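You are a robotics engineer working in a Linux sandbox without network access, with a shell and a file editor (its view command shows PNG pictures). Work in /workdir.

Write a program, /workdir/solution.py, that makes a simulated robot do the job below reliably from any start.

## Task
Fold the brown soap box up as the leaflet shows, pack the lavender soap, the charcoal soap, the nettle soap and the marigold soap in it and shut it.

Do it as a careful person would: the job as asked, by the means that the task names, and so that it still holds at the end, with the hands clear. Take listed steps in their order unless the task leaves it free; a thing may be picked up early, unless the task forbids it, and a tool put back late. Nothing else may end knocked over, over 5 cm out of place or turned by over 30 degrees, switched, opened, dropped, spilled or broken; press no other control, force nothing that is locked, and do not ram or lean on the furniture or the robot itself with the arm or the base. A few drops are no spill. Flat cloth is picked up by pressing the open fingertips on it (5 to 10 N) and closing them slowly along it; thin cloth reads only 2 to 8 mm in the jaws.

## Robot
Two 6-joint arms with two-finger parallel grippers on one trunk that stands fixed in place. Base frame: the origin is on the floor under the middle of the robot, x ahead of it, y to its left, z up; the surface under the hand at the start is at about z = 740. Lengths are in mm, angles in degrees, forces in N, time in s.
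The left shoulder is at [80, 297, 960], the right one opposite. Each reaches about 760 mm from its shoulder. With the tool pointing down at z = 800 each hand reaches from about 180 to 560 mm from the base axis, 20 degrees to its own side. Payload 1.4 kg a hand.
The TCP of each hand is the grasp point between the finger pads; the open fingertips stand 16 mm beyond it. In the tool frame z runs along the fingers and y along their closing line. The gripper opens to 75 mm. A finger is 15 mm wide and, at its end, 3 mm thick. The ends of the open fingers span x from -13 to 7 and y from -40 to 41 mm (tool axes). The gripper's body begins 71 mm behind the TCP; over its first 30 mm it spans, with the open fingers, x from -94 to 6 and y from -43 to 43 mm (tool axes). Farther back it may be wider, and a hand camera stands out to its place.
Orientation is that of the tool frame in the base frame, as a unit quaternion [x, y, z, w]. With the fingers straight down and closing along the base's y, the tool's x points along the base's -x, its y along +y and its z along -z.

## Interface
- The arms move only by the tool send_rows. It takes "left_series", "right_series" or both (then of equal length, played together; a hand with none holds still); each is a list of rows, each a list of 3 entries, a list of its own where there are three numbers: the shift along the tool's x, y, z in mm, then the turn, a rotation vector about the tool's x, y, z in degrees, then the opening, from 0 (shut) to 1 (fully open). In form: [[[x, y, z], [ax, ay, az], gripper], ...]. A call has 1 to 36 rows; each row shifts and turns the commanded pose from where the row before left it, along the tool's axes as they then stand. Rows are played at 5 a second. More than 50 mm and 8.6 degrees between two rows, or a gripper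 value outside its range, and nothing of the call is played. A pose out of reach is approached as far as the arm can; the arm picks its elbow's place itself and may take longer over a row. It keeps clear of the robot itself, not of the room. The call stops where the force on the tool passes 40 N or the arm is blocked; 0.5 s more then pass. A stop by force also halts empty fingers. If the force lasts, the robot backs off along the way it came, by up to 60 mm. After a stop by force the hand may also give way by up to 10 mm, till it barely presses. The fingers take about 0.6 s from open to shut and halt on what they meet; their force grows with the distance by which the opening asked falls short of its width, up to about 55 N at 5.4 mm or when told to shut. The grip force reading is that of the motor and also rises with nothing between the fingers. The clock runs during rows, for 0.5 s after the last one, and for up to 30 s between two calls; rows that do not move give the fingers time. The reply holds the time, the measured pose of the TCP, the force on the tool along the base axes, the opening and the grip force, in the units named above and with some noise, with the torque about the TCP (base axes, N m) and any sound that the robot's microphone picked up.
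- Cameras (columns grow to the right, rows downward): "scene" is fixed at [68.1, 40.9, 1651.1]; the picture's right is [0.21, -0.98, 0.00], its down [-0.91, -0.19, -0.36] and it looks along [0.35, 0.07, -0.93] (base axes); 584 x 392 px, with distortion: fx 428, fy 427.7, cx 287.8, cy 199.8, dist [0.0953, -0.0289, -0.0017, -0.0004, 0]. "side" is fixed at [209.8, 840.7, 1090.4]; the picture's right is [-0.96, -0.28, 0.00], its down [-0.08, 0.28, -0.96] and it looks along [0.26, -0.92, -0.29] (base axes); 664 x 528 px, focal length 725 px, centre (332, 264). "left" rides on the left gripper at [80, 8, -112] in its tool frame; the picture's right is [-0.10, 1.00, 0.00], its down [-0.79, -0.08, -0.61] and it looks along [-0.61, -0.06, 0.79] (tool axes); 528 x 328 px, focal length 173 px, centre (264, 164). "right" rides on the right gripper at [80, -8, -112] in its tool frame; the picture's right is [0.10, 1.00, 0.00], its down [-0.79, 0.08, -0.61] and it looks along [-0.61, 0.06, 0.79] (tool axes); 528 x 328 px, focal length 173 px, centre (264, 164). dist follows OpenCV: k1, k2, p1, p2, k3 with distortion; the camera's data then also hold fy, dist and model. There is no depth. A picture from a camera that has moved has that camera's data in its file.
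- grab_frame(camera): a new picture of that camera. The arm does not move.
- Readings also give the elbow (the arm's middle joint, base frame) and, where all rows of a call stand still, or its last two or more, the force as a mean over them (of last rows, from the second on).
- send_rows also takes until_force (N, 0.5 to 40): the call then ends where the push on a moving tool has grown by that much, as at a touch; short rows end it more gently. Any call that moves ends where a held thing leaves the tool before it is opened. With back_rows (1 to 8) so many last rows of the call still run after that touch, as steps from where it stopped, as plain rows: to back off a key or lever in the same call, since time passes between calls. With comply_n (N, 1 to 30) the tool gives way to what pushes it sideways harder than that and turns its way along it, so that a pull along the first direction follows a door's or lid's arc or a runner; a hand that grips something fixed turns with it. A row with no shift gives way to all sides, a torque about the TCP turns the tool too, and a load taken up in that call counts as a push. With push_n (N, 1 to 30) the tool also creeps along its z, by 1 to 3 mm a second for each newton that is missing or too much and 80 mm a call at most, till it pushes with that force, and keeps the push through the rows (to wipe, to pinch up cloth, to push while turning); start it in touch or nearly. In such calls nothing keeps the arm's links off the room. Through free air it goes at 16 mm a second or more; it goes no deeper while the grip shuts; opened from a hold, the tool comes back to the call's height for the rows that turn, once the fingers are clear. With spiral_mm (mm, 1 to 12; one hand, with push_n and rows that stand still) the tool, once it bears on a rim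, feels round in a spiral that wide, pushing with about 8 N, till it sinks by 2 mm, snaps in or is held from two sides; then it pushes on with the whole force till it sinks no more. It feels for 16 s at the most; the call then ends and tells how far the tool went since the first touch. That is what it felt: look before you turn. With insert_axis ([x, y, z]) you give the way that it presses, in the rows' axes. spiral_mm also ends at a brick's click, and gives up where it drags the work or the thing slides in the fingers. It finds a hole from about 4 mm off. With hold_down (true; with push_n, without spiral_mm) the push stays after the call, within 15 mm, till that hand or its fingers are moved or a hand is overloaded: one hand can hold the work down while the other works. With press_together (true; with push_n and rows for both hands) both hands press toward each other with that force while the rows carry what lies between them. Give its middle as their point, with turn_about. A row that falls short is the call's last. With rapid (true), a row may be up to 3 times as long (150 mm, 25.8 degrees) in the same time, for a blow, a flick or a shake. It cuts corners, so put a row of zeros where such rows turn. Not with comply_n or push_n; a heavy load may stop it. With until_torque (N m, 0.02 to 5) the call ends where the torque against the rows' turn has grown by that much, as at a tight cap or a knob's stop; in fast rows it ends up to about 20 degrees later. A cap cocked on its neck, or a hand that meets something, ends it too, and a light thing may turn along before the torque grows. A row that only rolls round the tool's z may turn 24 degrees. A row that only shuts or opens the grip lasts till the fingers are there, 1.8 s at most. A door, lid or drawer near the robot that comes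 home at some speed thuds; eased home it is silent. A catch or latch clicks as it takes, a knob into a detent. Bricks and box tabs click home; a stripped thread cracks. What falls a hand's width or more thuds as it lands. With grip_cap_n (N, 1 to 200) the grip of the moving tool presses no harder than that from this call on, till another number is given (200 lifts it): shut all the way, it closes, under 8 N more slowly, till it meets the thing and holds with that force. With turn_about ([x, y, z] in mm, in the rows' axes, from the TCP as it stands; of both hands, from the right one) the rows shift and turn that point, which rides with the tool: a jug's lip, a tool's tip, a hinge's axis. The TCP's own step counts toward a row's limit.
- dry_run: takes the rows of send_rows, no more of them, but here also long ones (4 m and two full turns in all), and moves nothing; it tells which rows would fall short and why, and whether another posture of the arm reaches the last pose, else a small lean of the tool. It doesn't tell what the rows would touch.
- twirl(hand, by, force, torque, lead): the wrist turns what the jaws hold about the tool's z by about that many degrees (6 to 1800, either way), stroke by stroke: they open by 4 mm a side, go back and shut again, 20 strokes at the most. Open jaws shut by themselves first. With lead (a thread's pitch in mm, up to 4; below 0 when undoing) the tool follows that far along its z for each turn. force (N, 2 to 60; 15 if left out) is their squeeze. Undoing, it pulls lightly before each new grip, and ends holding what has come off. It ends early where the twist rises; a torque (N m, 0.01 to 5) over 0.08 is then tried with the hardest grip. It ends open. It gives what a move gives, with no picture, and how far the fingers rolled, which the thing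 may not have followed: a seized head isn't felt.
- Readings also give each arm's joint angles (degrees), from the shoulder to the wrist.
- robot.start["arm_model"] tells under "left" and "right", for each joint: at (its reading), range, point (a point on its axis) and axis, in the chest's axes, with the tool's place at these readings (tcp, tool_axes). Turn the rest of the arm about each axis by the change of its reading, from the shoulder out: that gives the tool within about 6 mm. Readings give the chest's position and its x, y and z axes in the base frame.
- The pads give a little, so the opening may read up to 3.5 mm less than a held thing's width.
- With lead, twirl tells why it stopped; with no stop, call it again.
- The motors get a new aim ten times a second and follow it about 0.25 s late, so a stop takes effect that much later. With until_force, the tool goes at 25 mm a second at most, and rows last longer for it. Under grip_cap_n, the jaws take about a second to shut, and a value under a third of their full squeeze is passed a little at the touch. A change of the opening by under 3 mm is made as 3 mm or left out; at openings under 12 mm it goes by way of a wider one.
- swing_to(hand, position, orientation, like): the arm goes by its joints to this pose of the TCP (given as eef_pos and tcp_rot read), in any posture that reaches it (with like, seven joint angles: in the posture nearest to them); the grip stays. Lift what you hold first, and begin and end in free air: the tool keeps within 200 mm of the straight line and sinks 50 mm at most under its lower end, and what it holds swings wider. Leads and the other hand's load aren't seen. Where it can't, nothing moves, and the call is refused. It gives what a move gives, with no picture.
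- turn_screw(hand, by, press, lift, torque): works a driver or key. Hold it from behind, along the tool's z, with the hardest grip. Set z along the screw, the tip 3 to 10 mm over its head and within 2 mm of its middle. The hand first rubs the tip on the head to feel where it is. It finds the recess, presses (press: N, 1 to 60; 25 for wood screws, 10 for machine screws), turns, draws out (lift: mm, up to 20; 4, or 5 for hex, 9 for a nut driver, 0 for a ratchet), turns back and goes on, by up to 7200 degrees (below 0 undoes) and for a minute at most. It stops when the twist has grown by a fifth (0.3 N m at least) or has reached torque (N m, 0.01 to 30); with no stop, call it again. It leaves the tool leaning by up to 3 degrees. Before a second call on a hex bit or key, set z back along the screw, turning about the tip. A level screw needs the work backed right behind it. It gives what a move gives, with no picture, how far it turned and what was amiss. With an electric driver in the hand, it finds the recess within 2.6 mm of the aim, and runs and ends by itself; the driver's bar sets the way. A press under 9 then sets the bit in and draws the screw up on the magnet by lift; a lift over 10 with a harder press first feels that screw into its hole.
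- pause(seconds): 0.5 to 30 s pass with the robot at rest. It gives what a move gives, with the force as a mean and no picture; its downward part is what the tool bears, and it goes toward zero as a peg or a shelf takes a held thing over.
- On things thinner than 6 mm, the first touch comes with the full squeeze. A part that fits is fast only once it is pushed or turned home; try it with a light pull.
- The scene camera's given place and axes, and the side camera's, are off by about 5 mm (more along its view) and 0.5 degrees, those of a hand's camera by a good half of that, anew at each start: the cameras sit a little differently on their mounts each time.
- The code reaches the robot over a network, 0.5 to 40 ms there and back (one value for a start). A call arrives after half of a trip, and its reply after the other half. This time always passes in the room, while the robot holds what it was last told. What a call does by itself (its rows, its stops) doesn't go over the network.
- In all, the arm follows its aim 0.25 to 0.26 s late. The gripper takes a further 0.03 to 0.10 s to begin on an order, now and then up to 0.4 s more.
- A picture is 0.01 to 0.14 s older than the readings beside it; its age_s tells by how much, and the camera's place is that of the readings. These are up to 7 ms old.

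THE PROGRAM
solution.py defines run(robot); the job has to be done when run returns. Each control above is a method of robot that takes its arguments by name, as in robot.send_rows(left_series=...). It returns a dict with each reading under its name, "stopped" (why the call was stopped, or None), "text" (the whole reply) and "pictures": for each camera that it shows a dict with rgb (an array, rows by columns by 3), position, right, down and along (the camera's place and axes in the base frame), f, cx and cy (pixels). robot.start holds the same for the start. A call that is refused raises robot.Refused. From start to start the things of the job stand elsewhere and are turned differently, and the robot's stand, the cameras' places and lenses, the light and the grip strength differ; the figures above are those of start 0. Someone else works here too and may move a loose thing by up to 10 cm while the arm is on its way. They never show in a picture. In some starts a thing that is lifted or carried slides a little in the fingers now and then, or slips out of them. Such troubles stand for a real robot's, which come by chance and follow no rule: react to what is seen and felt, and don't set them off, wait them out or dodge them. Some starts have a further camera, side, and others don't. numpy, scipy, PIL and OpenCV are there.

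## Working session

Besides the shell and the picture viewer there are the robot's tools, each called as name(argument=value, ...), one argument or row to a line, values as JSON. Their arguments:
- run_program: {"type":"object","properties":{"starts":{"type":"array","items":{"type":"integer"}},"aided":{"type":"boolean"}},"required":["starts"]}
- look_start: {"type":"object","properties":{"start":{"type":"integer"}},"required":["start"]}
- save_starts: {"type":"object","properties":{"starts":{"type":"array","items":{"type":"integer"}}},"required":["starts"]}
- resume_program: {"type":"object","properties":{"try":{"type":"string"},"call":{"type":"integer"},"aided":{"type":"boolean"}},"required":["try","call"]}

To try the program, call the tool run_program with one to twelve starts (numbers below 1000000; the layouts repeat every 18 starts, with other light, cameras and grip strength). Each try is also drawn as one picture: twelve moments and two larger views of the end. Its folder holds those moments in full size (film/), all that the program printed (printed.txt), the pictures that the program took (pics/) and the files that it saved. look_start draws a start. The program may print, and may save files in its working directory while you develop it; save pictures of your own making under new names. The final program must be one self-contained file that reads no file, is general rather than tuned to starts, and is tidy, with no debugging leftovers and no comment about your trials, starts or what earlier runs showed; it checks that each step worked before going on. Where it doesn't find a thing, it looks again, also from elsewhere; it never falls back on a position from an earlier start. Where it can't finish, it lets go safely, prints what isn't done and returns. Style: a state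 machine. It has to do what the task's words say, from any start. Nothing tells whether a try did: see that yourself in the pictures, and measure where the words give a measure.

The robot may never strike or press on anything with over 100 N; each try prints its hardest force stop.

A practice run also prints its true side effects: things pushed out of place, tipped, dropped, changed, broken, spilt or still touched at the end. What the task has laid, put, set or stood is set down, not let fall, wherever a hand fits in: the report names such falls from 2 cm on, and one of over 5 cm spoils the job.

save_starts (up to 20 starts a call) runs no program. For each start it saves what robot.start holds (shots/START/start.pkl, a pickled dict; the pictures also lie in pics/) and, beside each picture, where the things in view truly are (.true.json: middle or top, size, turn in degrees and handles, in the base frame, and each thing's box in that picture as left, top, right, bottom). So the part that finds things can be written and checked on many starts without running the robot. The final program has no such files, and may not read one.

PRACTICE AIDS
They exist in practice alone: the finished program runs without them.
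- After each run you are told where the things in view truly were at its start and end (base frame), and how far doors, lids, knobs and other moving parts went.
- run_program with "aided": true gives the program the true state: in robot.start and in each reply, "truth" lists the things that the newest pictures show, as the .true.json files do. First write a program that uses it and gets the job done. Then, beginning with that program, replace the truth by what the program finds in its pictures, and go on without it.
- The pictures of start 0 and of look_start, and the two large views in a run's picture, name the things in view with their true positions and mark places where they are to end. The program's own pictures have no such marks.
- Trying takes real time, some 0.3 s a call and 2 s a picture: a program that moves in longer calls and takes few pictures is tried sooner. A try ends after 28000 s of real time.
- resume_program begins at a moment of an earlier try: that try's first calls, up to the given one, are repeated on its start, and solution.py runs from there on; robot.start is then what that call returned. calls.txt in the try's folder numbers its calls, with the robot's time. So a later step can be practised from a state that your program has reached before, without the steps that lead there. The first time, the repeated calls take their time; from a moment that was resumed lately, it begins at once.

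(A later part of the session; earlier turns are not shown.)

```bash
cd /workdir; cat src/f_setup.py src/g_fold.py
```

```text
# ---------------------------------------------------------------- making ready

CELL = 5.0
XS, YS = np.arange(100, 800, CELL), np.arange(-520, 521, CELL)
SKEW = 11.5  # a blank that lies more askew is turned before it is folded


def survey(rig):
    """Finds the blank, and looks at it from several sides to learn the arms' errors."""
    rig.park()
    rig.scene = None
    scene = rig.overview()
    score, box = find_blank([scene])
    if score < 0.5:
        score, box = find_blank([scene] + [rig.look(arm) for arm in rig.arms])
    if score < 0.4:
        raise Trouble("the blank is not to be seen")
    rig.box = box
    middle = box.at([20, 0, 0])
    sightings, scenes = [], []
    for arm in rig.arms:
        aims = [Aim((np.clip(middle[0] + x, 340, 430), middle[1] * 0.7 + y * arm.side, TABLE + z),
                    orient(-heading * arm.side, pitch, -roll * arm.side), OPENING, (0, 0, 0))
                for x, y, z, heading, pitch, roll in ((0, 90, 170, 0, 15, 10), (30, 70, 110, 0, 20, 28),
                                                      (0, 20, 110, 35, 5, -15), (-30, 110, 130, 50, 0, 0),
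                                                      (-20, 60, 120, 90, 12, 0))]
        pictures = []
        for aim in aims + [rig.lookout(arm)]:
            rig.swing({arm: [aim]})
            rig.rest()
            pictures.append(rig.picture(arm.name))
        scenes.append(rig.picture("scene"))
        rig.park(arm)
        arm.eye_shift = find_eye_shift(arm, pictures)
        for picture in pictures:
            view = View(picture, arm.camera(picture))
            if place_camera(view, box, rough=True):
                sightings.append((arm, picture, (box.local(view.position), yaw(-box.heading) @ view.axes)))
    if min(sum(seer is arm for seer, _, _ in sightings) for arm in rig.arms) < 3:
        raise Trouble("the hand cameras did not make out the blank")
    if calibrate(rig.arms, box, sightings) > 2.5:
        raise Trouble("the pictures of the blank do not agree")
    scene = rig.overview()
    if place_camera(scene, box, rough=False):
        rig.scene = scene.position, scene.axes
    map_table(rig, scene, [View(picture, rig.scene) for picture in scenes])


def map_table(rig, scene, others):
    """Notes the table's near edge, where it is free of fixtures, and how far the flat blank may be slid."""
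    box = rig.box
    covered = bare_table(scene) | (scene.plan(scene.cardness(), XS, YS, TABLE) > 0.5)
    rig.edge = XS[np.flatnonzero((covered[:, abs(YS) < 280].mean(1) < 0.4) & (XS < box.x)).max(initial=0)]
    bare = np.any([bare_table(view) for view in [scene] + others], 0)
    rig.table = (cv2.medianBlur(np.uint8(bare), 3) > 0) | raster([box.patch(-172, 295, 142)])
    near = max(SHELF, rig.edge - 40)
    rig.room = near, max(box.outline()[BLANK[:, 0] > FLAP_U, 0].max() - 3, near + 455)


def bare_table(view):
    bare = (abs(view.warm) < 0.14) & (abs(view.green) < 0.07) & (view.grey > 0.5)
    return view.plan(bare, XS, YS, TABLE) > 0.5


def stations(rig):
    """x of the box for its back ears, for its front, and for packing and shutting."""
    return min(360, rig.room[1] - BLANK[:, 0].max()), max(395, rig.edge + 178), max(362, rig.edge + 85)


def turning_route(rig, lane):
    """Poses that turn the flat blank lengthwise within the room that there is."""
    box, x, route = rig.box, rig.box.x, []
    for t in np.linspace(0, 1, int(abs(box.heading) / 5) + 2)[1:]:
        ahead = Box(0, 0, box.heading * (1 - t)).outline()[:, 0]
        x = max(min(x, rig.room[1] - ahead.max()), rig.room[0] - ahead.min())
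        route.append(Box(x, box.y + (lane - box.y) * t, box.heading * (1 - t)))
    return route


def raster(polygons):
    image = np.zeros((len(XS), len(YS)), np.uint8)
    for polygon in polygons:
        cells = (polygon[:, 1::-1] - [YS[0], XS[0]]) / CELL
        cv2.fillPoly(image, [np.int32(cells * 16)], 1, shift=4)
    return image > 0


def needed_table(rig, lane):
    """The part of the table that the box and the hands will sweep."""
    flat = [rig.box] + (turning_route(rig, lane) if abs(rig.box.heading) > SKEW else [])
    start, places = flat[-1], [Box(x, lane, 0) for x in stations(rig)]
    way = [Box(*(start.pose + (places[0].pose - start.pose) * t)) for t in np.linspace(0, 1, 6)]
    return raster([box.patch(-168, 290, 138) for box in flat[1:]] + [start.patch(-55, 65, 172)]
                  + [box.patch(-168, 290, 128) for box in way + places]
                  + [box.patch(-130, 125, 145) for box in places] + [places[2].patch(130, 280, 175)])


def in_the_way(rig, lane):
    needed = needed_table(rig, lane)
    return [soap for soap in rig.soaps.values() if (needed & raster([soap.outline()])).any()]


def vacant(rig, soap):
    """The part of the table that is clear, but for this soap."""
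    taken = [other.outline() for other in rig.soaps.values() if other.name != soap.name]
    return rig.table & ~raster(taken + [rig.box.patch(-END_U, END_U, SIDE_V)])


def free_spots(rig, soap, lane, across=False):
    """Places on the soap's side of the lane, or across it, to set the soap down lengthwise; the handiest first."""
    def roomy(taken, length, width):
        return cv2.dilate(np.uint8(taken), np.ones((int(length / CELL) | 1, int(width / CELL) | 1), np.uint8)) == 0

    free = roomy(~vacant(rig, soap), 100, 100) & roomy(needed_table(rig, lane), 86, 64)
    spots = [(x, y) for x, y in np.argwhere(free) * CELL + (XS[0], YS[0])
             if 270 < x < min(580, rig.room[1] - 30) and abs(y) < 350 and ((y > lane) != (soap.y > lane)) == across]
    return sorted(spots, key=lambda p: np.hypot(p[0] - soap.x, p[1] - soap.y) + max(0, abs(p[0] - 400) - 50) * 1.5)


def choose_lane(rig):
    """A lane near the robot's middle, for which few soaps must be moved and those have room to go."""
    def cost(lane):
        moves = sum(1 + 2 * np.exp(-len(free_spots(rig, soap, lane)) / 30) for soap in in_the_way(rig, lane))
        return moves + abs(lane) / 45 + abs(lane - rig.box.y) / 300

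    return min(np.arange(-70, 71, 10.0), key=cost)


def turn_blank(rig):
    """Drags the flat blank round by up to 30 degrees under a fingertip of each hand."""
    box, route = rig.box, turning_route(rig, rig.lane)[:6]
    spots = np.array([(u, v * side, CARD) for u, v in ((-139, 65), (-92, 110), (92, 110), (190, 101), (266, 55))
                      for side in (1, -1)])
    places = route[len(route) // 2].at(spots)
    spots = {arm: spots[np.argmax(np.minimum(arm.side * places[:, 1], 200) - 0.7 * abs(places[:, 0] - 400))]
             for arm in rig.arms}

    def aim(arm, pose, height=0, force=(0, 0, 0)):
        return Aim(pose.at(spots[arm]) + height * UP, orient(-45 * arm.side, 12), 0, force=force)

    def dragging(arm, start, end):
        way = end.at(spots[arm]) - start.at(spots[arm])
        return aim(arm, end, 0, 4 * way / max(np.linalg.norm(way), 5) - 7 * UP)

    rig.swing({arm: [aim(arm, box, 60)] for arm in rig.arms})
    rig.together(lambda arm: [aim(arm, box, 12)])
    rig.settle(*rig.arms)
    rig.together(lambda arm: [aim(arm, box, 0, -7 * UP)], 8)
    rig.trace({arm: [dragging(arm, *step) for step in zip([box] + route, route)] for arm in rig.arms}, 4)
    rig.together(lambda arm: [aim(arm, route[-1], 0, -7 * UP)])
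    box.x, box.y, box.heading = route[-1].pose
    rig.lift(*rig.arms)


def shift_box(rig, x):
    """Takes the box by a side wall and slides it to its lane, square to the robot."""
    box = rig.box
    arm = rig.nearer(box.y + rig.lane)
    height, pitch = (30, 15) if "front" in box.fixed else (16, 0)

    def aim(gap, rise=0):
        return rig.on_box((0, arm.side * SIDE_V, height + rise), 0, pitch, gap=gap)

    rig.swing({arm: [aim(40, 55)]})
    rig.move(arm, aim(40))
    rig.settle(arm)
    rig.pinch(arm)
    box.x, box.y, box.heading = x, rig.lane, 0.0
    rig.move(arm, aim(0), step=15, turn=4)
    rig.settle(arm, within=1.5)
    rig.grip(26, arm)
    rig.lift(arm)


# ---------------------------------------------------------------- folding the tray

def hold(rig, arm, u, v, force, lean=33.0, sideways=(0, 0)):
    """Holds the base down under shut fingers, the hand leaning out of the other one's way."""
    def aim(z, push=(0, 0, 0)):
        return rig.on_box((u, v, z), 0, 3, -arm.side * lean, 0, force=push)

    while u < 45 and not arm.clear(arm.command(aim(3, (*sideways, -force)))):
        u += 5
    if rig.fingertip(arm)[2] < 20:
        rig.move(arm, arm.aim.shifted(0 * UP), arm.aim.shifted(12 * UP), aim(15))
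    else:
        rig.swing({arm: [aim(75)]})
    rig.move(arm, aim(3), aim(3, (*sideways, -force)), step=15)


def side_u(rig, arm):
    """Where a side wall is worked on: by its middle, unless that is too near the robot."""
    return np.clip(308 - rig.box.at((0, 110 * arm.side, 0))[0], -8, 50)


def at_side(rig, arm, angle, radius, roll, gap=30, force=0, push=0, z=0):
    """The outer fingertip under a side wall that is folded so far, bearing across it and pushing toward its crease."""
    s = arm.side
    along, across = vec(0, s * cos(angle), sin(angle)), vec(0, -s * sin(angle), cos(angle))
    return rig.on_box(vec(side_u(rig, arm), s * SIDE_V, z) + radius * along, 0, 0, -roll * s, gap,
                      (0, s * gap / 2, TIP), force * across - push * along)


def side_polar(rig, arm):
    """The angle and the distance at which the outer fingertip stands from the side's crease."""
    _, v, z = rig.box.local(arm.point(arm.aim.point))
    return bearing(arm.side * v - SIDE_V, z), np.hypot(arm.side * v - SIDE_V, z)


def pry_side(rig, arm):
    """Presses a pad on the flat side's cut edge and takes it up; the crease keeps a little of that."""
    def aim(angle, off=0, force=0, push=0, z=0):
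        return at_side(rig, arm, angle, WALL + off, 8, 46, force, push, z)

    rig.swing({arm: [aim(0, 10, z=70)]})
    rig.move(arm, aim(0, 10, z=13))
    rig.move(arm, aim(0, 8, -3), step=5)
    rig.move(arm, aim(0, 0, -3, 15), step=14)
    rig.move(arm, aim(2, 0, 2, 16), aim(18, 0, 8, 15), aim(32, 0, 9, 12), aim(34, 0, 9, 12, 6), step=10)
    if side_polar(rig, arm)[0] < 36:
        rig.move(arm, aim(36, 0, 9, 11, 15), step=10)
    rig.move(arm, aim(44, 4), aim(32, 17), step=15)


def break_side(rig, arm):
    """Gets a fingertip under the raised edge and lifts, ever harder, until the crease gives."""
    rig.move(arm, at_side(rig, arm, 20, 56, 40), at_side(rig, arm, 0, 50, 40, force=-2, z=1),
             at_side(rig, arm, 0, 31, 40, force=-1, push=3, z=1), step=12)
    force, (angle, radius) = 7, side_polar(rig, arm)
    for _ in range(10):
        rig.move(arm, at_side(rig, arm, angle + 8, min(radius, 38) - 2, 40, 30, force, 0.3 * force), step=14)
        before, (angle, radius) = angle, side_polar(rig, arm)
        if angle > 50 or radius > 44:
            break
        force = min(force + 1.5 * (angle - before < 6), 14)
    rig.move(arm, at_side(rig, arm, angle - 6, 39, 40), at_side(rig, arm, 16, 44, 40), step=15)


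def raise_side(rig, arm):
    """Folds a side wall up and presses it well over, so that it springs back to upright."""
    s, name, holder = arm.side, arm.name + " side", rig.other(arm)
    rig.unsure = {name: (-5, 125), arm.name + " front ear": (-70, 20), arm.name + " back ear": (-70, 20)}

    def aim(angle, force=0, radius=29):
        return at_side(rig, arm, angle, radius, np.interp(angle, (20, 60, 100), (40, 25, 10)), 30, force,
                       0.2 * force * (angle < 130), 3)

    if rig.box.folds[name] < 18:
        hold(rig, holder, side_u(rig, arm), -10 * s, 25, 35, (0, 6 * s))
        pry_side(rig, arm)
        rig.move(holder, holder.aim.shifted(0 * UP, force=-25 * UP))
        break_side(rig, arm)
    else:
        rig.swing({arm: [aim(0, 0, 54).shifted(70 * UP, 30)]})
    hold(rig, holder, side_u(rig, arm), -30 * s, 20, 35)
    rig.move(arm, aim(6, 0, 48), aim(0, 0, 25), aim(30, 4, 24), step=10)
    force, (angle, radius) = 4, side_polar(rig, arm)
    for _ in range(14):
        rig.move(arm, aim(angle + 17, force, 24), step=14)
        before, (angle, radius) = angle, side_polar(rig, arm)
        if angle > 122 or radius > 42:
            break
        force = min(force + 1.5 * (angle - before < 8), 12)
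    if angle > 122 and radius < 38:
        rig.trace({arm: [aim(135, 7), aim(145, 12), aim(155, 18), aim(165, 24), aim(170, 27)]}, 4)
        rig.move(arm, aim(150, 3), aim(125, 0, 32), aim(100, 0, 33), aim(62, 0, 38), step=15)
    rig.box.folds.update({name: 88, arm.name + " front ear": -35, arm.name + " back ear": -35})
    rig.lift(arm, holder)


def twist_ear(rig, arm, end, fold, least, most):
    """Pinches an ear (end is 1 at the back and -1 at the front) and turns it in about its crease."""
    s = arm.side

    def aim(angle, gap, z=16):
        heading = max(angle, least) if end > 0 else 180 - max(angle, least)
        return rig.on_box((end * (EAR_U + 35 * cos(angle)), s * (SIDE_V - 35 * sin(angle)), z), -s * heading, gap=gap)

    start, first = max(fold, fold / 2), max(fold, least)
    rig.swing({arm: [aim(start, 60 if fold < 30 else 36, 75)]})
    rig.move(arm, aim(start, None))
    rig.settle(arm)
    rig.move(arm, aim(max(start, 0), 30), aim(first, 0))
    rig.pinch(arm)
    rig.move(arm, *[aim(angle, 0) for angle in np.linspace(first, most, 9)[1:]], step=40)
    rest = 0.535 * most
    rig.move(arm, *[aim(angle, 0) for angle in np.linspace(most, rest, 4)[1:]],
             aim(rest, 18), aim(rest, 18), aim(rest, 18, 70))


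def squeeze_ear(rig, arm):
    """Runs the open fingers along the side wall, which lays the back ear against it, and squeezes both."""
    def aim(u, inner, outer, z=18):
        return rig.on_box((EAR_U + u, arm.side * (SIDE_V - (inner + outer) / 2), z), gap=inner - outer)

    rig.swing({arm: [aim(42, 22, -22, 70)]})
    rig.move(arm, aim(42, 22, -22))
    rig.move(arm, aim(10, 24, -20), aim(-6, 24, -16), aim(-18, 20, -8), aim(-26, 14, -3), step=8)
    rig.move(arm, aim(-26, 1.5, 1.5))
    rig.pinch(arm)
    rig.move(arm, aim(-26, 14, -2), aim(-18, 22, -4), aim(-6, 24, -10), aim(10, 24, -18), aim(16, 24, -20),
             aim(16, 24, -20, 70), step=12)


def fold_ear(rig, arm, end):
    name, holder = arm.name + (" back ear" if end > 0 else " front ear"), rig.other(arm)
    fold = rig.box.folds[name]
    rig.unsure = {name: (-60, 130), arm.name + " side": (60, 110)}
    hold(rig, holder, 0, 38 * holder.side, 15)
    if end < 0:
        twist_ear(rig, arm, end, fold, 25, 162)
    else:
        if fold < 50:
            twist_ear(rig, arm, end, fold, 0, 120)
        squeeze_ear(rig, arm)
    rig.box.folds[name] = 88
    rig.lift(arm, holder)


def tip_tray(rig):
    """Holds the back wall down and tips the tray up by a side wall; after that the lid stands off the table."""
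    arm = rig.nearer(rig.box.y)
    s, holder = arm.side, rig.other(arm)
    rig.unsure = {"back": (0, 45), "lid": (-10, 30), arm.name + " side": (60, 110)}

    def aim(tilt, gap=None, z=18, pull=0):
        place = vec(END_U, 0, 0) + rot([0, tilt, 0]) @ vec(-68, s * SIDE_V, z)
        return rig.on_box(place, 0, 23 - tilt, 0, gap, force=pull * vec(sin(tilt), 0, cos(tilt)))

    def on_back(z, force=0):
        return rig.on_box((104, -8 * s, z), 85 * s, 32, 0, 0, force=(0, 0, -force))

    rig.swing({holder: [on_back(75)], arm: [aim(0, 40, 75)]})
    rig.play({holder: holder.rows([on_back(12)]), arm: arm.rows([aim(0)])})
    rig.settle(*rig.arms)
    rig.move(holder, on_back(3), on_back(3, 27), step=15)
    rig.pinch(arm)
    rig.trace({arm: [aim(tilt, pull=4) for tilt in (12, 24, 33, 39)]}, 4)
    rig.move(arm, aim(28), aim(14))
    rig.move(holder, on_back(3), on_back(16))
    rig.move(arm, aim(0))
    rig.grip(26, arm)
    rig.box.folds["back"] = 12
    rig.lift(arm, holder)


def raise_back(rig):
    """Gets a fingertip under a wing and stands the lid up; it springs about half way back."""
    arm = rig.nearer(rig.box.y)
    s, holder = arm.side, rig.other(arm)
    rig.unsure = {"back": (5, 70), "lid": (-10, 40), arm.name + " wing": (-10, 30)}

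    def aim(angle, v, force=0):
        along, across = vec(cos(angle), 0, sin(angle)), vec(-sin(angle), 0, cos(angle))
        return rig.on_box(vec(END_U, s * v, 0) + 112 * along - 6 * across, 0, 5, -42 * s, 0, force=force * across)

    def on_base(z, force=0):
        return rig.on_box((10, 0, z), 85 * s, 28, 0, 0, force=(0, 0, -force))

    def on_table(v, z=0, force=0, inward=0):
        return rig.on_box((END_U + 112, s * v, z), 0, 5, -42 * s, 0, force=(0, -s * inward, -force))

    rig.swing({holder: [on_base(75)], arm: [on_table(146, 65)]})
    rig.play({holder: holder.rows([on_base(3), on_base(3, 22)], 15), arm: arm.rows([on_table(146, 2, 2)], 15)})
    rig.move(arm, on_table(127, 0, 2, 2), step=8)
    rig.move(arm, on_table(102, 0, 2, 2), step=3.5)
    rig.move(arm, aim(25, 92, 1), *[aim(angle, 92, 2.5) for angle in (45, 60, 75, 90, 102)], step=15)
    rig.move(arm, aim(75, 92), aim(50, 92), aim(35, 95), aim(35, 150))
    rig.box.folds["back"] = 39
    rig.lift(arm, holder)


def front_hands(rig, force, u=15, v=37, lean=32, brace=None):
    """Has the farther hand hold the base down, and gives the nearer one for the work on the front."""
    arm = rig.nearer(rig.box.y)
    rig.unsure = {"front": (-5, 100), "top": (-10, 110), "inner": (-10, 130)}
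    hold(rig, rig.other(arm), u, -v * arm.side, force, lean, (-(brace or force / 5), 0))
    return arm


def front_folds(box):
    """The front wall's angle, and how far the inner wall is bent against it."""
    return box.folds["front"], box.folds["top"] + box.folds["inner"]


def front_is_locked(box):
    front, bend = front_folds(box)
    return front > 80 and bend > 135


def pry_front(rig):
    """Takes the three front panels up by their cut edge, in two goes; the weakest of their creases gives."""
    thrust = min(12 + rig.tries("pry"), 15)
    arm = front_hands(rig, 26, brace=0.75 * thrust)
    s = arm.side

    def aim(angle, off=0, push=0, rise=0, z=0):
        along, across = vec(-cos(angle), 0, sin(angle)), vec(sin(angle), 0, cos(angle))
        return rig.on_box(vec(-END_U, 20 * s, z) + (83.4 + off) * along, -90 * s, 3, 5 * s * max(0, 1 - angle / 45),
                          OPENING, (0, -s * OPENING / 2, TIP), rise * across - push * along)

    rig.swing({arm: [aim(0, 8, z=90)]})
    rig.move(arm, aim(0, 8, z=13))
    rig.move(arm, aim(0, 5, rise=-3), step=5)
    rig.move(arm, aim(0, 0, thrust, -4), step=12)
    rig.move(arm, aim(2, 0, thrust, 1), aim(12, 0, thrust, 2), aim(24, -1, thrust, 2), aim(34, -3, thrust, 2),
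             aim(46, -7, 11, 2), step=12)
    rig.move(arm, aim(32, -2, 6), aim(20, 0, 2), aim(12, 12), aim(0, 10, z=4), step=15)
    rig.move(arm, aim(0, 0, 2, 0, 2), aim(12, 0, 4, 0, -12), aim(30, 0, 5, 2, -15), aim(55, 0, 4, 3, -20),
             aim(70, 0, 2, 3, -22), aim(80, 0, 0, 3, -22), step=12)
    rig.move(arm, aim(55, 0, z=-16), aim(40, 14, z=-12))
    rig.box.folds.update({"front": 22, "top": 35})
    rig.lift(arm, rig.other(arm))


def knead_front(rig):
    """Stands the inner wall up, pinches it down to the strip, and works both creases of the front wall by it."""
    arm = front_hands(rig, 26, 3, 33, 35)
    s, (front, bend) = arm.side, front_folds(rig.box)
    upright = np.clip(front + (1 if bend < 25 else 0.3) * (86 - front - bend), 8, 82)

    def at_edge(share, off=0, force=0):
        """The near pad on the cut edge, so far on the way to upright."""
        wall, inner = front + share * (upright - front), min(86, front + bend + share * (86 - front - bend))
        place = (-END_U - WALL * cos(wall) - 46 * cos(inner) - off, 28 * s,
                 max(5, WALL * sin(wall) + 44 * sin(inner) - 17))
        return rig.on_box(place, -90 * s, 8, 0, OPENING, (0, -s * OPENING / 2, TIP),
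                          (force * sin(inner), 0, force * cos(inner)))

    def aim(angle, gap=0, lean=0, lift=0, up=4, off=0):
        place = -END_U - WALL * cos(angle) - up * sin(lean) - off, 28 * s, CARD / 2 + WALL * sin(angle) + up
        slant = angle + 15 if lift > 0 else angle / 2
        return rig.on_box(place, -90 * s, 8, -lean * s, gap, force=lift * vec(sin(slant), 0, cos(slant)))

    def angle_now():
        u, _, z = rig.fingertip(arm)
        return bearing(-END_U - u, z - 5)

    rig.swing({arm: [at_edge(0, 12).shifted(60 * UP, OPENING)]})
    rig.move(arm, at_edge(0, 12), step=15)
    rig.settle(arm)
    rig.move(arm, at_edge(0, 0, 1), *[at_edge(share, 0, 3) for share in (0.3, 0.6, 1)], aim(upright, 14), step=12)
    rig.pinch(arm)
    if bend < 42:
        rig.move(arm, aim(min(upright, 45), 0, 8, -4), aim(min(upright, 25), 0, 13, -7), aim(8, 0, 18, -8), step=12)
    force, angle = 6, max(angle_now(), 20)
    for _ in range(9):
        rig.move(arm, aim(min(angle + 18, 88), 0, np.interp(angle, (40, 70), (17, 8)), force), step=12)
        before, angle = angle, angle_now()
        if angle > 78:
            break
        force = min(force + 1.5 * (angle - before < 9), 12)
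    rig.move(arm, aim(88, 0, 8, 3), aim(65, 0, 8), aim(48, 0, 4), step=15)
    rig.move(arm, aim(48, 40, off=4), aim(48, 40, off=4), aim(48, 40, up=60, off=4), step=15)
    rig.box.folds.update({"front": 42, "top": 42, "inner": 2})
    rig.lift(arm, rig.other(arm))


def roll_front(rig):
    """Stands the front wall on the ears, rolls the inner wall over them and squeezes the three together."""
    arm = front_hands(rig, 16)
    s, (front, bend) = arm.side, front_folds(rig.box)
    rolled = bend > 85

    def along(angle):
        return vec(-cos(angle), 0, sin(angle))

    def far_tip(place, gap, lean, ahead, down):
        return rig.on_box(place, -90 * s, 8, -lean * s, gap, (0, s * (gap / 2 + 1), TIP), (ahead, 0, -down))

    def pushing(wall, top, ahead=0, down=0, off=0, radius=np.interp(bend, (55, 75), (35, 25))):
        """The far fingertip on the inner wall, so far from the front wall's crest."""
        angle = wall + max(top, bend)
        place = WALL * along(wall) + radius * along(angle) + (CARD / 2 + off) * along(angle - 90)
        return far_tip(place + (-END_U, 42 * s, CARD / 2), 44, -14, ahead, down)

    def plunging(z, force):
        """The far fingertip presses the inner wall down, the near one stands just outside the front wall."""
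        u = -47 if rolled else np.interp(z, (20, 29, 38), (-47, -42, -38))
        return far_tip((u, 42 * s, z), u + 81, np.interp(z, (26, 38), (-3, -13)), 1, force)

    def astride(u, z, gap, down=0, lean=0, ahead=0, pitch=18):
        """The near pad at u outside the wall."""
        return rig.on_box((u, 42 * s, z), -90 * s, pitch, -lean * s, gap, (0, -s * gap / 2, TIP), (ahead, 0, -down))

    def at_crest(wall, ahead=0, off=0, gap=OPENING):
        return astride(-END_U - WALL * cos(wall) - 1 - off, WALL * sin(wall) - 7, gap, 0, -14, ahead, 8)

    def tip_now():
        return rig.box.local(arm.point(arm.aim.point))

    start = at_crest(front, off=13) if rolled else pushing(front, bend, off=11 + 22 * max(0, cos(front + bend)))
    rig.swing({arm: [start.shifted(55 * UP, start.gap)]})
    rig.move(arm, start, step=15)
    rig.settle(arm)
    if rolled:
        rig.trace({arm: [at_crest(front + 8, 2), at_crest(78, 3), at_crest(89, 3), at_crest(89, 3, gap=32)]}, 5)
    else:
        rig.trace({arm: [pushing(front + 7, bend + 4, 1.5), pushing(max(64, front + 12), 54, 2.5),
                         pushing(78, 62, 2.5, 1.5), pushing(87, 73, 2.5, 3), pushing(89, 86, 2, 5)]}, 5)
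        for _ in range(3):
            if tip_now()[0] < -48 and tip_now()[2] > 36:
                rig.trace({arm: [pushing(89, 86, 2.5, 3, radius=33)]}, 7)
    force, z = (5, 40) if rolled else (9, tip_now()[2])
    for _ in range(9):
        rig.move(arm, plunging(min(z, 43) - 4, force), step=40)
        before, z = z, tip_now()[2]
        if z < 21:
            break
        force = min(force + 3 * (before - z < 3), 27)
    else:
        raise Trouble("the inner wall does not go down")
    rig.move(arm, *[astride(-79, 14, 24, 3, 2, pitch=8)] * 2, astride(-81, 26, 22, 5, 18), step=40)
    rig.move(arm, astride(-76, 24, 0, 2, 18), astride(-74, 24, 0, 2, 18), step=40)
    rig.move(arm, astride(-71, 23, 0, 2, 4))
    rig.pinch(arm, grip_cap_n=14)
    rig.move(arm, astride(-71, 20, 0, 12, 4, 2), astride(-71, 20, 0, 21, 4, 3), step=15)
    press_tabs(rig, rig.other(arm))
    rig.move(arm, astride(-71, 18, 0), astride(-84, 18, 30), astride(-84, 18, 30), astride(-84, 80, 30), step=15,
             grip_cap_n=200)
    rig.box.folds.update({"front": 89, "top": 85, "inner": 95})
    rig.lift(arm, rig.other(arm))


def press_tabs(rig, arm):
    """Presses on top of the front wall, which the other hand keeps squeezed, until the tabs click home."""
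    def aim(z, force=0):
        return rig.on_box((4 - END_U, 64 * arm.side, z), 0, 0, -37 * arm.side, 0, force=(force / 12, 0, -force))

    clicks = rig.clicks
    rig.move(arm, arm.aim.shifted(0 * UP), arm.aim.shifted(55 * UP), aim(58))
    rig.settle(arm, within=1.5)
    rig.move(arm, aim(44, 4), step=6)
    for force in (12, 17, 22, 26):
        rig.move(arm, aim(42, force))
        if rig.clicks > clicks:
            break
    rig.move(arm, aim(42, 18))


def seat_front(rig):
    """Presses the top of the front wall down over each tab."""
    arm = rig.nearer(rig.box.y)

    def aim(v, z, force=0):
        return rig.on_box((3.4 - END_U, v * arm.side, z), gap=0, force=(0, 0, -force))

    rig.swing({arm: [aim(45, 80)]})
    for v in (45, -45):
        rig.move(arm, aim(v, 54))
        rig.settle(arm, within=1.5)
        rig.move(arm, aim(v, 42, 4), aim(v, 41, 20), aim(v, 41, 20), aim(v, 42), aim(v, 54), step=10)
    rig.lift(arm)
```

```bash
cd /workdir; cat src/y_dev.py; cat vb.sh outs.sh show.py; cat lab.py | head -80
```

```text
# ---- dev hooks
import pickle, builtins, copy, time
np.set_printoptions(suppress=True, linewidth=200, precision=1)
_f = open('out.txt', 'w'); _v = open('verb.txt', 'w')
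def note(*a, only=False):
    for f in (_v,) if only else (_f, _v): builtins.print(*[round(float(x), 2) if isinstance(x, (float, np.floating)) else x for x in a], file=f, flush=True)
def print(*a): note('##', *a)
class Abort(BaseException): pass
DEV = dict(truth_box=False, truth_soap=False, stop=None, visits=4, troubles=4, verbose=False, resume=None)
class Spy:
    def __init__(s, robot):
        s.robot = robot; s.start = robot.start; s.Refused = robot.Refused; s.n = 0; s.T = {}; s.when = {}; s.seen = []; s.log = []; s.rig = None; s.tag = ''; s.truth(robot.start)
    def truth(s, r):
        if r.get('truth') is not None and r.get('pictures'):
            s.seen = []
            for t in r['truth']:
                k = t['name'].replace('brown soap box', '').strip() or 'box'; s.T[k] = t; s.seen.append(k); s.when[k] = s.n
    def __getattr__(s, name):
        def call(**kw):
            try: r = getattr(s.robot, name)(**kw)
            finally: s.n += 1
            s.truth(r)
            if name == 'grab_frame':
                c = kw['camera']; p = dict(r['pictures'][c]); p['rgb'] = cv2.imencode('.png', p['rgb'])[1]; g = s.rig
                s.log.append(dict(n=s.n, cam=c, pic=p, T=dict(s.T), when=dict(s.when), seen=list(s.seen), tag=s.tag, box=dump(g.box), unsure=dict(g.unsure),
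                                  arms=dump(g.arms), scene=g.scene, soaps=dump(g.soaps)))
            elif name != 'dry_run':
                extra = [l for l in r['text'].split('\n') if not l.startswith(('t:', 'left_', 'right_', 'chest', 'left joints allow', 'right joints allow', 'stops so far'))]
                if extra or r['stopped']: note('   !', s.n, [l.replace('the commanded pose is now the measured one', '').replace('approached as far as the arm can', '') for l in extra])
            return r
        return call
SAVED = {}; TOLD = {}; SPY = []
def keep(rig, tag):
    spy = rig.robot; d = {k: v for k, v in rig.__dict__.items() if k not in ('robot', 'reply')}
    SAVED[spy.n] = pickle.dumps(dict(n=spy.n, t=rig.reply["t"], T=spy.T, when=spy.when, d=dump(d), state=tag))
def dump(x):
    if isinstance(x, (Arm, Box, Aim, Soap)): return ('@', type(x).__name__, {k: dump(v) for k, v in x.__dict__.items()})
    if isinstance(x, dict): return {k: dump(v) for k, v in x.items()}
    if isinstance(x, list): return [dump(v) for v in x]
    return copy.deepcopy(x)
def undump(x):
    if isinstance(x, tuple) and len(x) == 3 and isinstance(x[0], str) and x[0] == '@':
        o = object.__new__(globals()[x[1]]); o.__dict__.update(undump(x[2]))
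    if isinstance(x, tuple) and len(x) == 3 and isinstance(x[0], str) and x[0] == '@':
        if x[1] == 'Soap' and not hasattr(o, 'size'): o.size = FLAT
        if x[1] == 'Box' and not hasattr(o, 'fixed'):
            o.fixed = {'base'}
            if front_is_locked(o) and o.folds['flap'] > 30:
                tray = [name for name in PANELS if name.split()[-1] in ("front", "top", "inner", "side", "ear")]; o.folds.update(dict.fromkeys(tray, 89.5)); o.fixed.update(tray)
        return o
    if isinstance(x, dict): return {k: undump(v) for k, v in x.items()}
    if isinstance(x, list): return [undump(v) for v in x]
    return x
def begin(robot, resume=None):
    spy = Spy(robot); SPY[:] = [spy]
    if not resume: spy.rig = Rig(spy); return spy.rig, surveying
    if isinstance(resume, list):
        def far(r):
            d = undump(pickle.loads(pickle.load(open('/workdir/runs/%s/keep.pkl' % r[0], 'rb'))[r[1]])['d'])
            return sum(np.linalg.norm(a.motor_pose[0] - robot.start[a.name + '_eef_pos']) for a in d['arms']) + abs(pickle.loads(pickle.load(open('/workdir/runs/%s/keep.pkl' % r[0], 'rb'))[r[1]]).get('t', robot.start['t']) - robot.start['t'])
        resume = min(resume, key=far); note('resume', resume, far(resume))
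    SAVED.update({n: v for n, v in pickle.load(open('/workdir/runs/%s/keep.pkl' % resume[0], 'rb')).items() if n <= resume[1]})
    k = pickle.loads(SAVED[resume[1]]); rig = object.__new__(Rig); rig.__dict__.update(undump(k['d']))
    if not hasattr(rig, 'table'): rig.table = np.ones((len(XS), len(YS)), bool)
    if not hasattr(rig, 'tried'): rig.tried = {}
    rig.left, rig.right = rig.arms; rig.robot = spy; rig.reply = robot.start; spy.n = k['n']; spy.T = k['T']; spy.when = k['when']; spy.rig = rig
    return rig, globals()[{'folding_front': 'raising_front'}.get(k['state'], k['state'])]
def finish(rig):
    pickle.dump(rig.robot.log, open('log.pkl', 'wb')); pickle.dump(SAVED, open('keep.pkl', 'wb'))
ints = lambda v: ','.join('%d' % round(x) for x in v)
def say(rig, arm, tag='', only=False):
    a = arm.aim; R1 = arm.pose[1]; b = rig.box; Q = yaw(-b.heading)
    note(' ', arm.name[0], rig.robot.n, ints(b.local(a.place)), ints(Q @ a.force) if a.force.any() else '', 'tip', ints(b.local(arm.point(a.point))), 'rot', ints(Q @ unrot(R1 @ a.R.T)), 'F', ints(Q @ arm.force), 'w%.1f' % arm.width, tag, only=only)
short = lambda k: ''.join(w[0] for w in k.split()).upper() if k != 'flap' else 'FL'
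def angles(rig, *cams):
    seen = set(); T = rig.robot.T
    for c in cams: rig.picture(c); seen |= set(rig.robot.seen)
    if 'box' not in T: return ''
    b = T['box']
    now = {short(k): '%.0f' % T[k]['now'] for k in sorted(seen) if 'now' in T[k]}
    if 'box' in seen: now['box'] = '%d,%d,%d/%d/%d' % (*b['centre'], wrap(b['yaw'] + 90), b['tilt'])
    out = ' '.join('%s=%s' % (k, v) for k, v in now.items() if v != TOLD.get(k, '0') and (v != '-0' or k in TOLD)); TOLD.update(now)
    return '[' + out + ']'
TNAME = {'front': 'front wall', 'top': 'wall top', 'inner': 'inner wall', 'back': 'back wall', 'lid': 'lid', 'flap': 'lid flap', 'left wing': 'left lid wing', 'right wing': 'right lid wing'}
def tpose(T):
    b = T['box']; return vec(b['centre'][0], b['centre'][1], wrap(b['yaw'] + 90))
def tback(T):
    l = T['lid']; p = tpose(T)
    return float(bearing((vec(*l['centre'][:2]) - p[:2]) @ vec(cos(p[2]), sin(p[2])) - END_U, l['centre'][2] - 741.3) - bearing(39.3 + 68.8 * cos(l['now']), 68.8 * sin(l['now'])))
def warp(off, x, y, h):
    a, b = off; d = b[2] - a[2]; return (*(b[:2] + yaw(d)[:2, :2] @ (vec(x, y) - a[:2])), wrap(h + d))
def tbox(T, off=None, when=None):
    box = Box(*(warp(off, *tpose(T)) if off else tpose(T)))
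    for k in PANELS:
        t = T.get(TNAME.get(k, k))
        if t and 'now' in t: box.folds[k] = t['now']
    if when and 'lid' in T and when.get('back wall', -9) < when['lid'] - 6: box.folds['back'] = tback(T)
    return box
def tell(box, old=None):
    return '%.0f,%.0f,%.0f ' % tuple(box.pose) + ' '.join('%s=%.0f' % (short(k), v) for k, v in box.folds.items() if abs(v - (old.folds[k] if old else 0)) > 3.5)
def overlay(view, box, scale=2, colour=(0, 255, 0)):
    im = cv2.resize(np.ascontiguousarray(view.picture['rgb'][..., ::-1]), None, fx=scale, fy=scale, interpolation=cv2.INTER_CUBIC)
    return wire(im, view, box, scale, colour)
def wire(im, view, box, scale, colour):
    F = box.frames()
    for k, (_, o, _, _) in PANELS.items():
        R, t = F[k]; P = np.c_[o, np.full(len(o), CARD / 2)] @ R.T + t
        if (view.local(P)[:, 2] > 10).all():
            cv2.polylines(im, [np.int32(((view.project(P) + .5) * scale - .5) * 16)], True, colour, 1, cv2.LINE_AA, 4)
    return im
def tsoap(rig, name):
    t = rig.robot.T[name + ' soap']; x, y, h = warp(rig.off, *t['centre'][:2], t['yaw'])
    return Soap(name, x, y, h, CARD if t['centre'][2] > 753.5 else 0.0)

def patch(rig):
    G = globals(); spy = rig.robot; real = {k: G.get(k) for k in ('survey', 'track', 'find_soaps', 'fit_soap')}; last = [None]
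    def survey_(rig):
        real['survey'](rig); note('survey', tell(rig.box), 'edge', rig.edge, 'room', np.round(rig.room), 'stations', np.round(stations(rig)))
        if 'box' in spy.T: rig.off = tpose(spy.T), rig.box.pose; note('off', rig.off[1] - rig.off[0])
    def track_(box, views, unsure):
        try:
            if not DEV['truth_box']: return real['track'](box, views, unsure)
            t = tbox(spy.T, rig.off, spy.when); box.x, box.y, box.heading = t.pose; box.folds.update(t.folds)
        finally:
            if 'box' in spy.T:
                t = tbox(spy.T, rig.off, spy.when); fresh = [k for k in PANELS if spy.when.get(TNAME.get(k, k), -9) > spy.n - 4]
                for k in PANELS:
                    if k not in fresh: t.folds[k] = box.folds[k] if abs(box.folds[k] - t.folds[k]) > 14 else t.folds[k]
                e = box.pose - t.pose; d = {k: box.folds[k] - v for k, v in t.folds.items()}; d['top'] += d.pop('inner')
                err = (ints(e) + ' ' if (abs(e) > (3.5, 3.5, 1.8)).any() else '') + ' '.join('%s%+.0f' % (short(k), v) for k, v in d.items() if abs(v) > 12.5 and not (front_is_locked(t) and front_is_locked(box) and ('ear' in k or k == 'top')))
                note('   T', tell(t, last[0]), 'tilt %d' % spy.T['box']['tilt'] if spy.T['box']['tilt'] else '', 'ERR ' + err if err else ''); last[0] = t
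            else: note('   B', tell(box, last[0])); last[0] = copy.deepcopy(box)
    def find_soaps_(rig, views, size):
        if DEV['truth_soap']: return {n: tsoap(rig, n) for n in SOAP_NAMES if spy.when.get(n + ' soap', -9) > spy.n - len(views)}
        return real['find_soaps'](rig, views, size)
    def fit_soap_(rig, view, soap):
        if not DEV['truth_soap']: return real['fit_soap'](rig, view, soap)
        s = tsoap(rig, soap.name); s.heading = soap.heading + wrap(s.heading - soap.heading, 180); return s
    G.update(survey=survey_, track=track_, find_soaps=find_soaps_, fit_soap=fit_soap_)
    def traced(name):
        f = G[name]
        def g(rig, *a, **k):
            note(' >', name, spy.n, *[x.name if hasattr(x, 'name') else np.round(x) if isinstance(x, float) else '' if isinstance(x, tuple) else x for x in a]); spy.tag = name
            if name == 'carry_soap': p = a[1]; note('     ', p[0].name, '(%.0f,%.0f,%.0f)' % (a[0].x, a[0].y, a[0].heading), '->(%.0f,%.0f)' % (p[1].x, p[1].y), p[2:])
            try: f(rig, *a, **k); spy.tag = ''
            except Trouble:
                for arm in rig.arms: say(rig, arm)
                if DEV.get('snap', True):
                    for c in ('left', 'right', 'side' if 'side' in spy.start['pictures'] else 'scene'): rig.picture(c)
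                spy.tag = ''; raise
        G[name] = g
    for n in ('turn_blank shift_box raise_side fold_ear tip_tray raise_back pry_front knead_front shove_soap roll_front seat_front carry_soap fold_flap fold_wing lower_lid lift_lid tuck_flap press_lid').split(): traced(n)
    play = Rig.play
    def play_(self, plans, *a, **o):
        play(self, plans, *a, **o)
        v = DEV['verbose'] or {}
        for arm in plans:
            if not spy.tag or not self.box: continue
            c = v[spy.tag](arm, len(plans)) if spy.tag in v else ()
            say(self, arm, angles(self, *c) if c else '', only=True)
    Rig.play = play_

def run(robot):
    rig, state = begin(robot, DEV['resume']); patch(rig); visits = {}; troubles = 0; t0 = time.time()
    try:
        while state:
            name = state.__name__
            visits[name] = visits.get(name, 0) + 1; keep(rig, name)
            if name == DEV['stop']: break
            if visits[name] > DEV['visits'] + {'clearing': 4, 'packing': 6, 'turning': 2, 'raising_sides': 4, 'folding_back_ears': 2, 'folding_front_ears': 2, 'raising_front': 2, 'rolling_front': 2, 'folding_wings': 2}.get(name, 0): note('GAVE UP', name); return
            try: state = state(rig)
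            except (Trouble, robot.Refused) as trouble:
                note('## TROUBLE', rig.robot.n, name, str(trouble)[:60]); troubles += 1
                if troubles > DEV['troubles']: return
                recover(rig)
        note('END', rig.robot.n, 't', rig.reply['t'], 'real', time.time() - t0, 'clicks', rig.clicks)
    except Abort: note('ABORT')
    finally: finish(rig)
#!/bin/bash
# vb.sh RUN from to : verbose log between two calls
awk -v a=$2 -v b=$3 '{ n=0; if ($1=="l"||$1=="r"||$1=="!") n=$2; else if ($1==">") n=$3; if (n) cur=n; if (cur>=a && cur<=b) print }' runs/$1/verb.txt | sed "s/\.0\b//g; s/  */ /g; s/ rot [-0-9]*,[-0-9]*,[-0-9]*/${R:+&}/; s/ \[\]//" | cut -c1-${W:-200}
#!/bin/bash
# outs.sh NNN [starts]: print out.txt of a batch
for D in $(ls -d runs/$1_start${2:-*}/ | sort -V); do echo "#### $D"; cat $D/out.txt 2>/dev/null| sed "s/\.0\b//g; s/  */ /g; s/(the readings are from after the stop)//" | cut -c1-${W:-220} | awk '{ if ($1=="T"||$1=="B"||$1=="left"||$1=="right") printf " %s",$0; else printf "\n%s",$0 } END {print ""}' | sed "s/  */ /g"; tail -4 $D/printed.txt | cut -c1-300; done
from lab import *
a=sys.argv; show(a[1],[int(x) for x in a[4:]],int(a[2]),float(a[3]))
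import pickle,glob,sys
from mont import mont
exec(''.join(open(f).read() for f in sorted(glob.glob('/workdir/src/[a-y]_*.py'))).replace("open('out.txt', 'w')","__import__('sys').stdout"))
print=builtins.print
def state(run,n):
    K=pickle.loads(pickle.load(open('/workdir/runs/%s/keep.pkl'%run,'rb'))[n]);return undump(K['d'])
def log(run):
    L=pickle.load(open('/workdir/runs/%s/log.pkl'%run,'rb'))
    for e in L:
        if e['pic']['rgb'].ndim<3: e['pic']['rgb']=cv2.imdecode(e['pic']['rgb'],1)
    return L
def show(run,ns,cols=3,scale=1.0,crop=None):
    L=[e for e in log(run) if e['n'] in ns]; print([(e['n'],e['cam']) for e in L]); ims=[]
    for e in L:
        im=np.ascontiguousarray(e['pic']['rgb'][...,::-1])
        if e['cam']=='side' and e['box']:
            v=View(e['pic']); c=v.project(undump(e['box']).at([0,0,50])); x0=int(np.clip(c[0]-200,0,264)); y0=int(np.clip(c[1]-150,0,280)); im=cv2.resize(im[y0:y0+248,x0:x0+400],(528,328),interpolation=cv2.INTER_CUBIC)
        ims.append(im)
    mont(ims,'/workdir/v/a.png',cols,scale)
```

```bash
cd /workdir; ./outs.sh 096 76 | tail -40; ./outs.sh 096 86 | tail -30
```

```text
 r 52 -22,-168,11 tip -23,-168,10 rot 0,0,0 F 3,0,-1 w0 
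## TROUBLE 55 clearing the nettle soap is not in the fingers T 311,-65,4 
 > carry_soap 69 nettle right (303,-233,-15) ->(330,-275) (0, 0, 0) T 311,-65,4 
 > raise_side 80 left T 311,-65,4 LS=86 LFE=-37 LBE=-37 
 > raise_side 118 right T 311,-65,4 RS=83 RFE=-23 RBE=-23 
 > shift_box 158 320 T 319,-1,-0 
 > fold_ear 174 left 1 T 319,0,-0 LBE=92 
 > fold_ear 196 right 1 T 318,-1,-0 RBE=94 
 > tip_tray 220 T 319,-2,-0 B=7 
 > shift_box 240 308 T 309,-1,-0 
 > tip_tray 254 T 312,-1,-0 B=11 
 > raise_back 275 T 312,0,-0 B=34 LW=8 
 > shift_box 288 395 T 395,-1,-0 
 > fold_ear 302 left -1 T 391,4,1 LFE=82 ERR FL-14
 > fold_ear 319 right -1 T 392,2,3 FL=-18 RFE=83 ERR RW-14
 > pry_front 334 T 397,4,-0 F=28 ERR RW-14
 > knead_front 351 T 395,4,-0 F=35 T=48 ERR 3,4,-1 RW-14
 > knead_front 371 T 395,4,-1 
 > roll_front 389
 ! 413 ['heard: click, click'] T 397,8,-3 F=89 T=84 I=95 LS=92 LFE=90 RS=91 RFE=90 
 > seat_front 422 T 397,8,-3 T=88 I=91 LW=-8 
 > shift_box 439 362 T 361,0,-0 LW=8 ERR LW-14
 > carry_soap 455 lavender left (284,222,-53) ->(399,43) (0, 180, 0) T 361,0,-0 
 > carry_soap 482 charcoal left (525,231,-60) ->(338,44) (0, 180, 6) T 361,0,-0 
 > carry_soap 510 nettle right (227,-286,-16) ->(398,-42) (0, 0, 0) T 362,0,-0 RBE=86 
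 > carry_soap 535 marigold right (414,-313,-84) ->(338,-42) (0, 0, 0) T 362,0,-0 
 > fold_flap 561
 l 572 86,42,189 tip 87,39,189 rot 0,0,0 F -3,-1,-1 w0 
 r 572 -71,-60,24 0,0,-10 tip -72,-64,22 rot 0,1,-1 F 0,0,9 w8.7 
## TROUBLE 575 folding_flap no card between the fingers T 367,-4,-2 RBE=89 
 > fold_flap 587 T 368,-4,-2 B=38 FL=64 
 > fold_wing 613 left T 368,-4,-2 L=24 LW=56 
 > fold_wing 639 right T 368,-4,-2 RW=56 
 > lower_lid 660 T 354,-3,-2 B=85 L=81 FL=50 LW=89 RW=88 ERR RW+18
 > lift_lid 682 T 359,-3,-2 L=75 
 > tuck_flap 696 T 375,-1,-2 T=93 I=86 FL=63 
 > tuck_flap 722 T 397,1,-1 
 > tuck_flap 748 T 412,-0,-0 
 > tuck_flap 774 T 430,-3,-1 
GAVE UP tucking
 > pry_front 412 T 400,-20,7 FL=-16 
 > shift_box 429 395 T 393,-21,-0 
 > pry_front 442 T 405,-18,7 
 > shift_box 459 395 T 394,-21,-0 
 > pry_front 474 T 407,-19,8 F=22 
 > knead_front 491 T 406,-19,8 F=46 T=36 
 > shift_box 511 395 T 393,-21,-0 
 > roll_front 525
 ! 541 ['stopped in row 6 (right hand): the held thing left the tool; ']
 ! 552 ['heard: click, click'] T 393,-22,2 F=89 T=81 I=97 LS=88 LFE=90 RS=88 RFE=90 
 > seat_front 561 T 393,-22,2 T=86 I=94 
 > shift_box 577 362 T 362,-21,1 
 > carry_soap 603 lavender left (395,224,4) ->(398,21) (0, 180, 0) T 362,-21,1 
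 > carry_soap 637 nettle right (304,-296,-64) ->(398,-65) (0, 0, 0) T 362,-21,1 RBE=87 
 > carry_soap 665 marigold right (553,-249,-22) ->(338,-65) (0, 0, 12) T 362,-21,1 FL=-1 
 > carry_soap 694 charcoal left (571,208,60) ->(337,21) (180, 180, 0) T 362,-21,1 
 > fold_flap 722 T 364,-18,2 FL=62 LBE=90 
 > fold_wing 751 left
 ! 771 ["left hand out of reach, : row 1 (row 1: the arm can't take that pose from this posture; short by 0 mm and 4 degrees)"]
 l 771 119,90,95 tip 122,90,99 rot 0,0,2 F 1,0,0 w20.1 
 r 771 -24,-48,27 0,0,-20 tip -23,-49,27 rot 0,0,0 F 0,-1,22 w0 
## TROUBLE 774 folding_wings a pose is out of reach T 364,-18,2 B=41 L=21 FL=56 LW=57 
 > fold_wing 787 right T 364,-18,2 RW=55 
 > lower_lid 808 T 354,-18,2 B=90 L=74 LW=86 RW=87 
 > tuck_flap 829 T 377,-13,4 FL=63 
 > tuck_flap 854 T 399,-7,6 
 > tuck_flap 880 T 417,-2,5 
 > tuck_flap 904 T 436,2,6 
 > tuck_flap 930 T 451,-0,6 
GAVE UP tucking
```

```bash
cd /workdir; ./vb.sh 096_start86 829 880; echo; for s in 74 77 79 82 84 87 89; do echo "== $s"; grep -A3 -E "lower_lid|tuck_flap|lift_lid|press_lid" runs/096_start$s/out.txt | grep -vE "^--" | tr '\n' ' ' | sed 's/  */ /g; s/\.0\b//g' | cut -c1-700; echo; done
```

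```text
 > tuck_flap 829
 l 830 27,22,107 tip 27,24,106 F -2,2,-3 w0 
 l 831 27,22,66 tip 28,22,68 F -4,4,1 w0 
 r 832 -97,-22,103 tip -97,-22,103 F 4,3,1 w0 
 r 833 -97,-22,50 tip -95,-21,51 F -1,1,4 w0 
 r 834 -97,-22,50 tip -98,-22,49 F 0,1,1 w0 
 l 834 27,22,66 tip 26,22,65 F 0,1,0 w0 
 l 835 27,22,66 tip 28,22,66 F -2,2,0 w0 
 r 836 -82,-22,50 1,0,0 tip -79,-22,50 F 1,1,0 w0 
 r 837 -76,-22,52 2,0,0 tip -75,-23,52 F 0,2,-1 w0 
 l 838 27,22,57 -4,0,-6 tip 22,22,60 F 4,1,9 w0 
 r 839 -66,-22,52 3,0,0 tip -74,-24,48 F -3,0,-1 w0 
 r 840 -56,-22,52 3,0,0 tip -68,-26,48 F -10,-3,3 w0 
 r 841 -53,-22,52 3,0,0 tip -60,-29,48 F -14,-6,7 w0 
 l 842 27,22,56 -4,0,-8 tip 28,22,60 F 4,1,10 w0 
 r 842 -54,-22,46 4,0,-2 tip -62,-29,47 F -7,-3,11 w0 
 l 843 26,22,54 -4,0,-9 tip 28,22,59 F 6,0,13 w0 
 r 843 -54,-22,39 4,0,-2 tip -62,-29,46 F -12,-6,22 w0 
 l 844 26,22,51 -4,0,-10 tip 28,22,58 F 6,2,15 w0 
 r 844 -54,-22,35 4,0,-2 tip -61,-29,46 F -15,-5,28 w0 
 l 845 27,22,59 tip 40,20,65 F 3,1,0 w0 
 r 846 -88,-22,72 tip -90,-23,69 F 0,1,-2 w0 
 r 847 -89,-57,130 tip -89,-56,128 F 2,4,-2 w0 
 l 847 29,57,130 tip 27,58,125 F 1,0,-4 w0 
 T 377,-13,4 FL=63 
 > tuck_flap 854
 l 855 28,22,109 tip 27,22,110 F -5,3,1 w0 
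 l 856 28,22,68 tip 29,20,70 F 1,1,1 w0 
 r 857 -90,-22,105 tip -90,-20,107 F -2,-5,0 w0 
 r 858 -90,-22,52 tip -90,-21,53 F 1,0,2 w0 
 l 859 28,22,68 tip 26,23,67 F -7,3,1 w0 
 l 860 28,22,68 tip 26,22,67 F -1,1,1 w0 
 l 861 28,22,68 tip 28,22,67 F 1,-1,0 w0 
 r 862 -75,-22,52 1,0,0 tip -74,-23,53 F 0,1,1 w0 
 r 863 -76,-22,52 2,0,0 tip -74,-22,53 F -2,-3,-1 w0 
 l 864 28,22,59 -4,0,-6 tip 19,22,61 F 3,0,10 w0 
 r 865 -66,-22,52 3,0,0 tip -73,-24,47 F -5,-2,0 w0 
 r 866 -56,-22,52 3,0,0 tip -71,-25,47 F -13,-4,3 w0 
 r 867 -53,-22,52 3,0,0 tip -59,-31,47 F -10,-4,4 w0 
 l 868 27,22,56 -4,0,-8 tip 25,22,60 F 4,1,10 w0 
 r 868 -54,-22,46 4,0,-2 tip -61,-30,46 F -5,1,9 w0 
 l 869 26,22,54 -4,0,-9 tip 25,23,59 F 4,1,13 w0 
 r 869 -54,-22,39 4,0,-2 tip -61,-30,45 F -10,-5,16 w0 
 l 870 26,22,51 -4,0,-10 tip 25,22,59 F 3,3,15 w0 
 r 870 -54,-22,35 4,0,-2 tip -61,-30,45 F -13,-6,23 w0 
 l 871 27,22,58 tip 36,21,65 F -3,2,2 w0 
 r 872 -88,-22,72 tip -90,-23,69 F -4,-1,-1 w0 
 r 873 -90,-57,130 tip -90,-57,128 F 0,1,-3 w0 
 l 873 29,57,130 tip 28,56,126 F 5,-4,-1 w0 
 T 399,-7,6 
 > tuck_flap 880

== 74
 > lower_lid 818 T 354,-66,2 B=88 L=72 LW=86 RW=87 > tuck_flap 841 T 339,-62,3 L=92 FL=88 END 871 t 1295.9 real 1708.1 clicks 2 

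== 77
 > lower_lid 715 T 346,-10,0 B=86 L=81 FL=51 LW=88 RW=88 ERR 4,1,0 RW+20 > lift_lid 738 T 351,-10,1 L=74 FL=55 > tuck_flap 750 T 340,-10,1 B=90 L=92 FL=92 END 779 t 1146.8 real 1603.28 clicks 2 

== 79
 > lower_lid 805 T 349,0,-1 B=82 L=67 LW=86 RW=86 > tuck_flap 827 T 341,-1,-3 B=90 L=92 FL=85 ERR RW-23 END 855 t 1216.1 real 1685.7 clicks 2 

== 82
 > lower_lid 750 T 350,-0,-1 B=86 L=81 LW=87 RW=87 ERR LW+17 > lift_lid 773 T 355,-1,-2 L=76 FL=57 > tuck_flap 786 T 344,-1,-2 B=90 L=92 FL=92 ERR 1,5,1 RW-35 END 815 t 1204.1 real 1686.81 clicks 2 

== 84
 > lower_lid 604 T 356,15,-1 B=90 L=74 FL=50 LW=87 RW=86 > tuck_flap 627 ! 643 ['stopped in row 1 (right hand): the force on the tool passed its limit at 40 N (the readings are from after the stop); '] l 643 -54,22,35 4,0,-2 tip -69,18,45 rot -1,2,-2 F -1,0,0 w0 r 643 26,-22,51 -4,0,-10 tip 30,-20,60 rot 1,0,0 F 4,1,-1 w0 > tuck_flap 661 T 356,16,-5 B=89 L=93 FL=87 ERR RW-15 END 692 t 1029.1 real 1355.96 clicks 2 

== 87
 > lower_lid 629 T 354,-10,0 B=91 L=77 LW=87 RW=87 ERR RW+13 > lift_lid 652 T 357,-9,0 B=86 L=73 FL=56 > tuck_flap 665 T 375,-5,-1 FL=64 > tuck_flap 691 T 394,-3,7 ERR RW+13 > lift_lid 716 T 396,-2,7 B=85 L=70 > tuck_flap 729 T 381,-1,6 B=89 L=94 FL=96 ERR LW-27 RW-13 GAVE UP tucking 

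== 89
 > lower_lid 663 T 351,-19,1 B=81 L=67 LW=86 RW=86 ERR FL+17 > tuck_flap 684 T 346,-21,1 B=90 L=92 FL=88 END 717 t 1096.7 real 1426.44 clicks 2 
```

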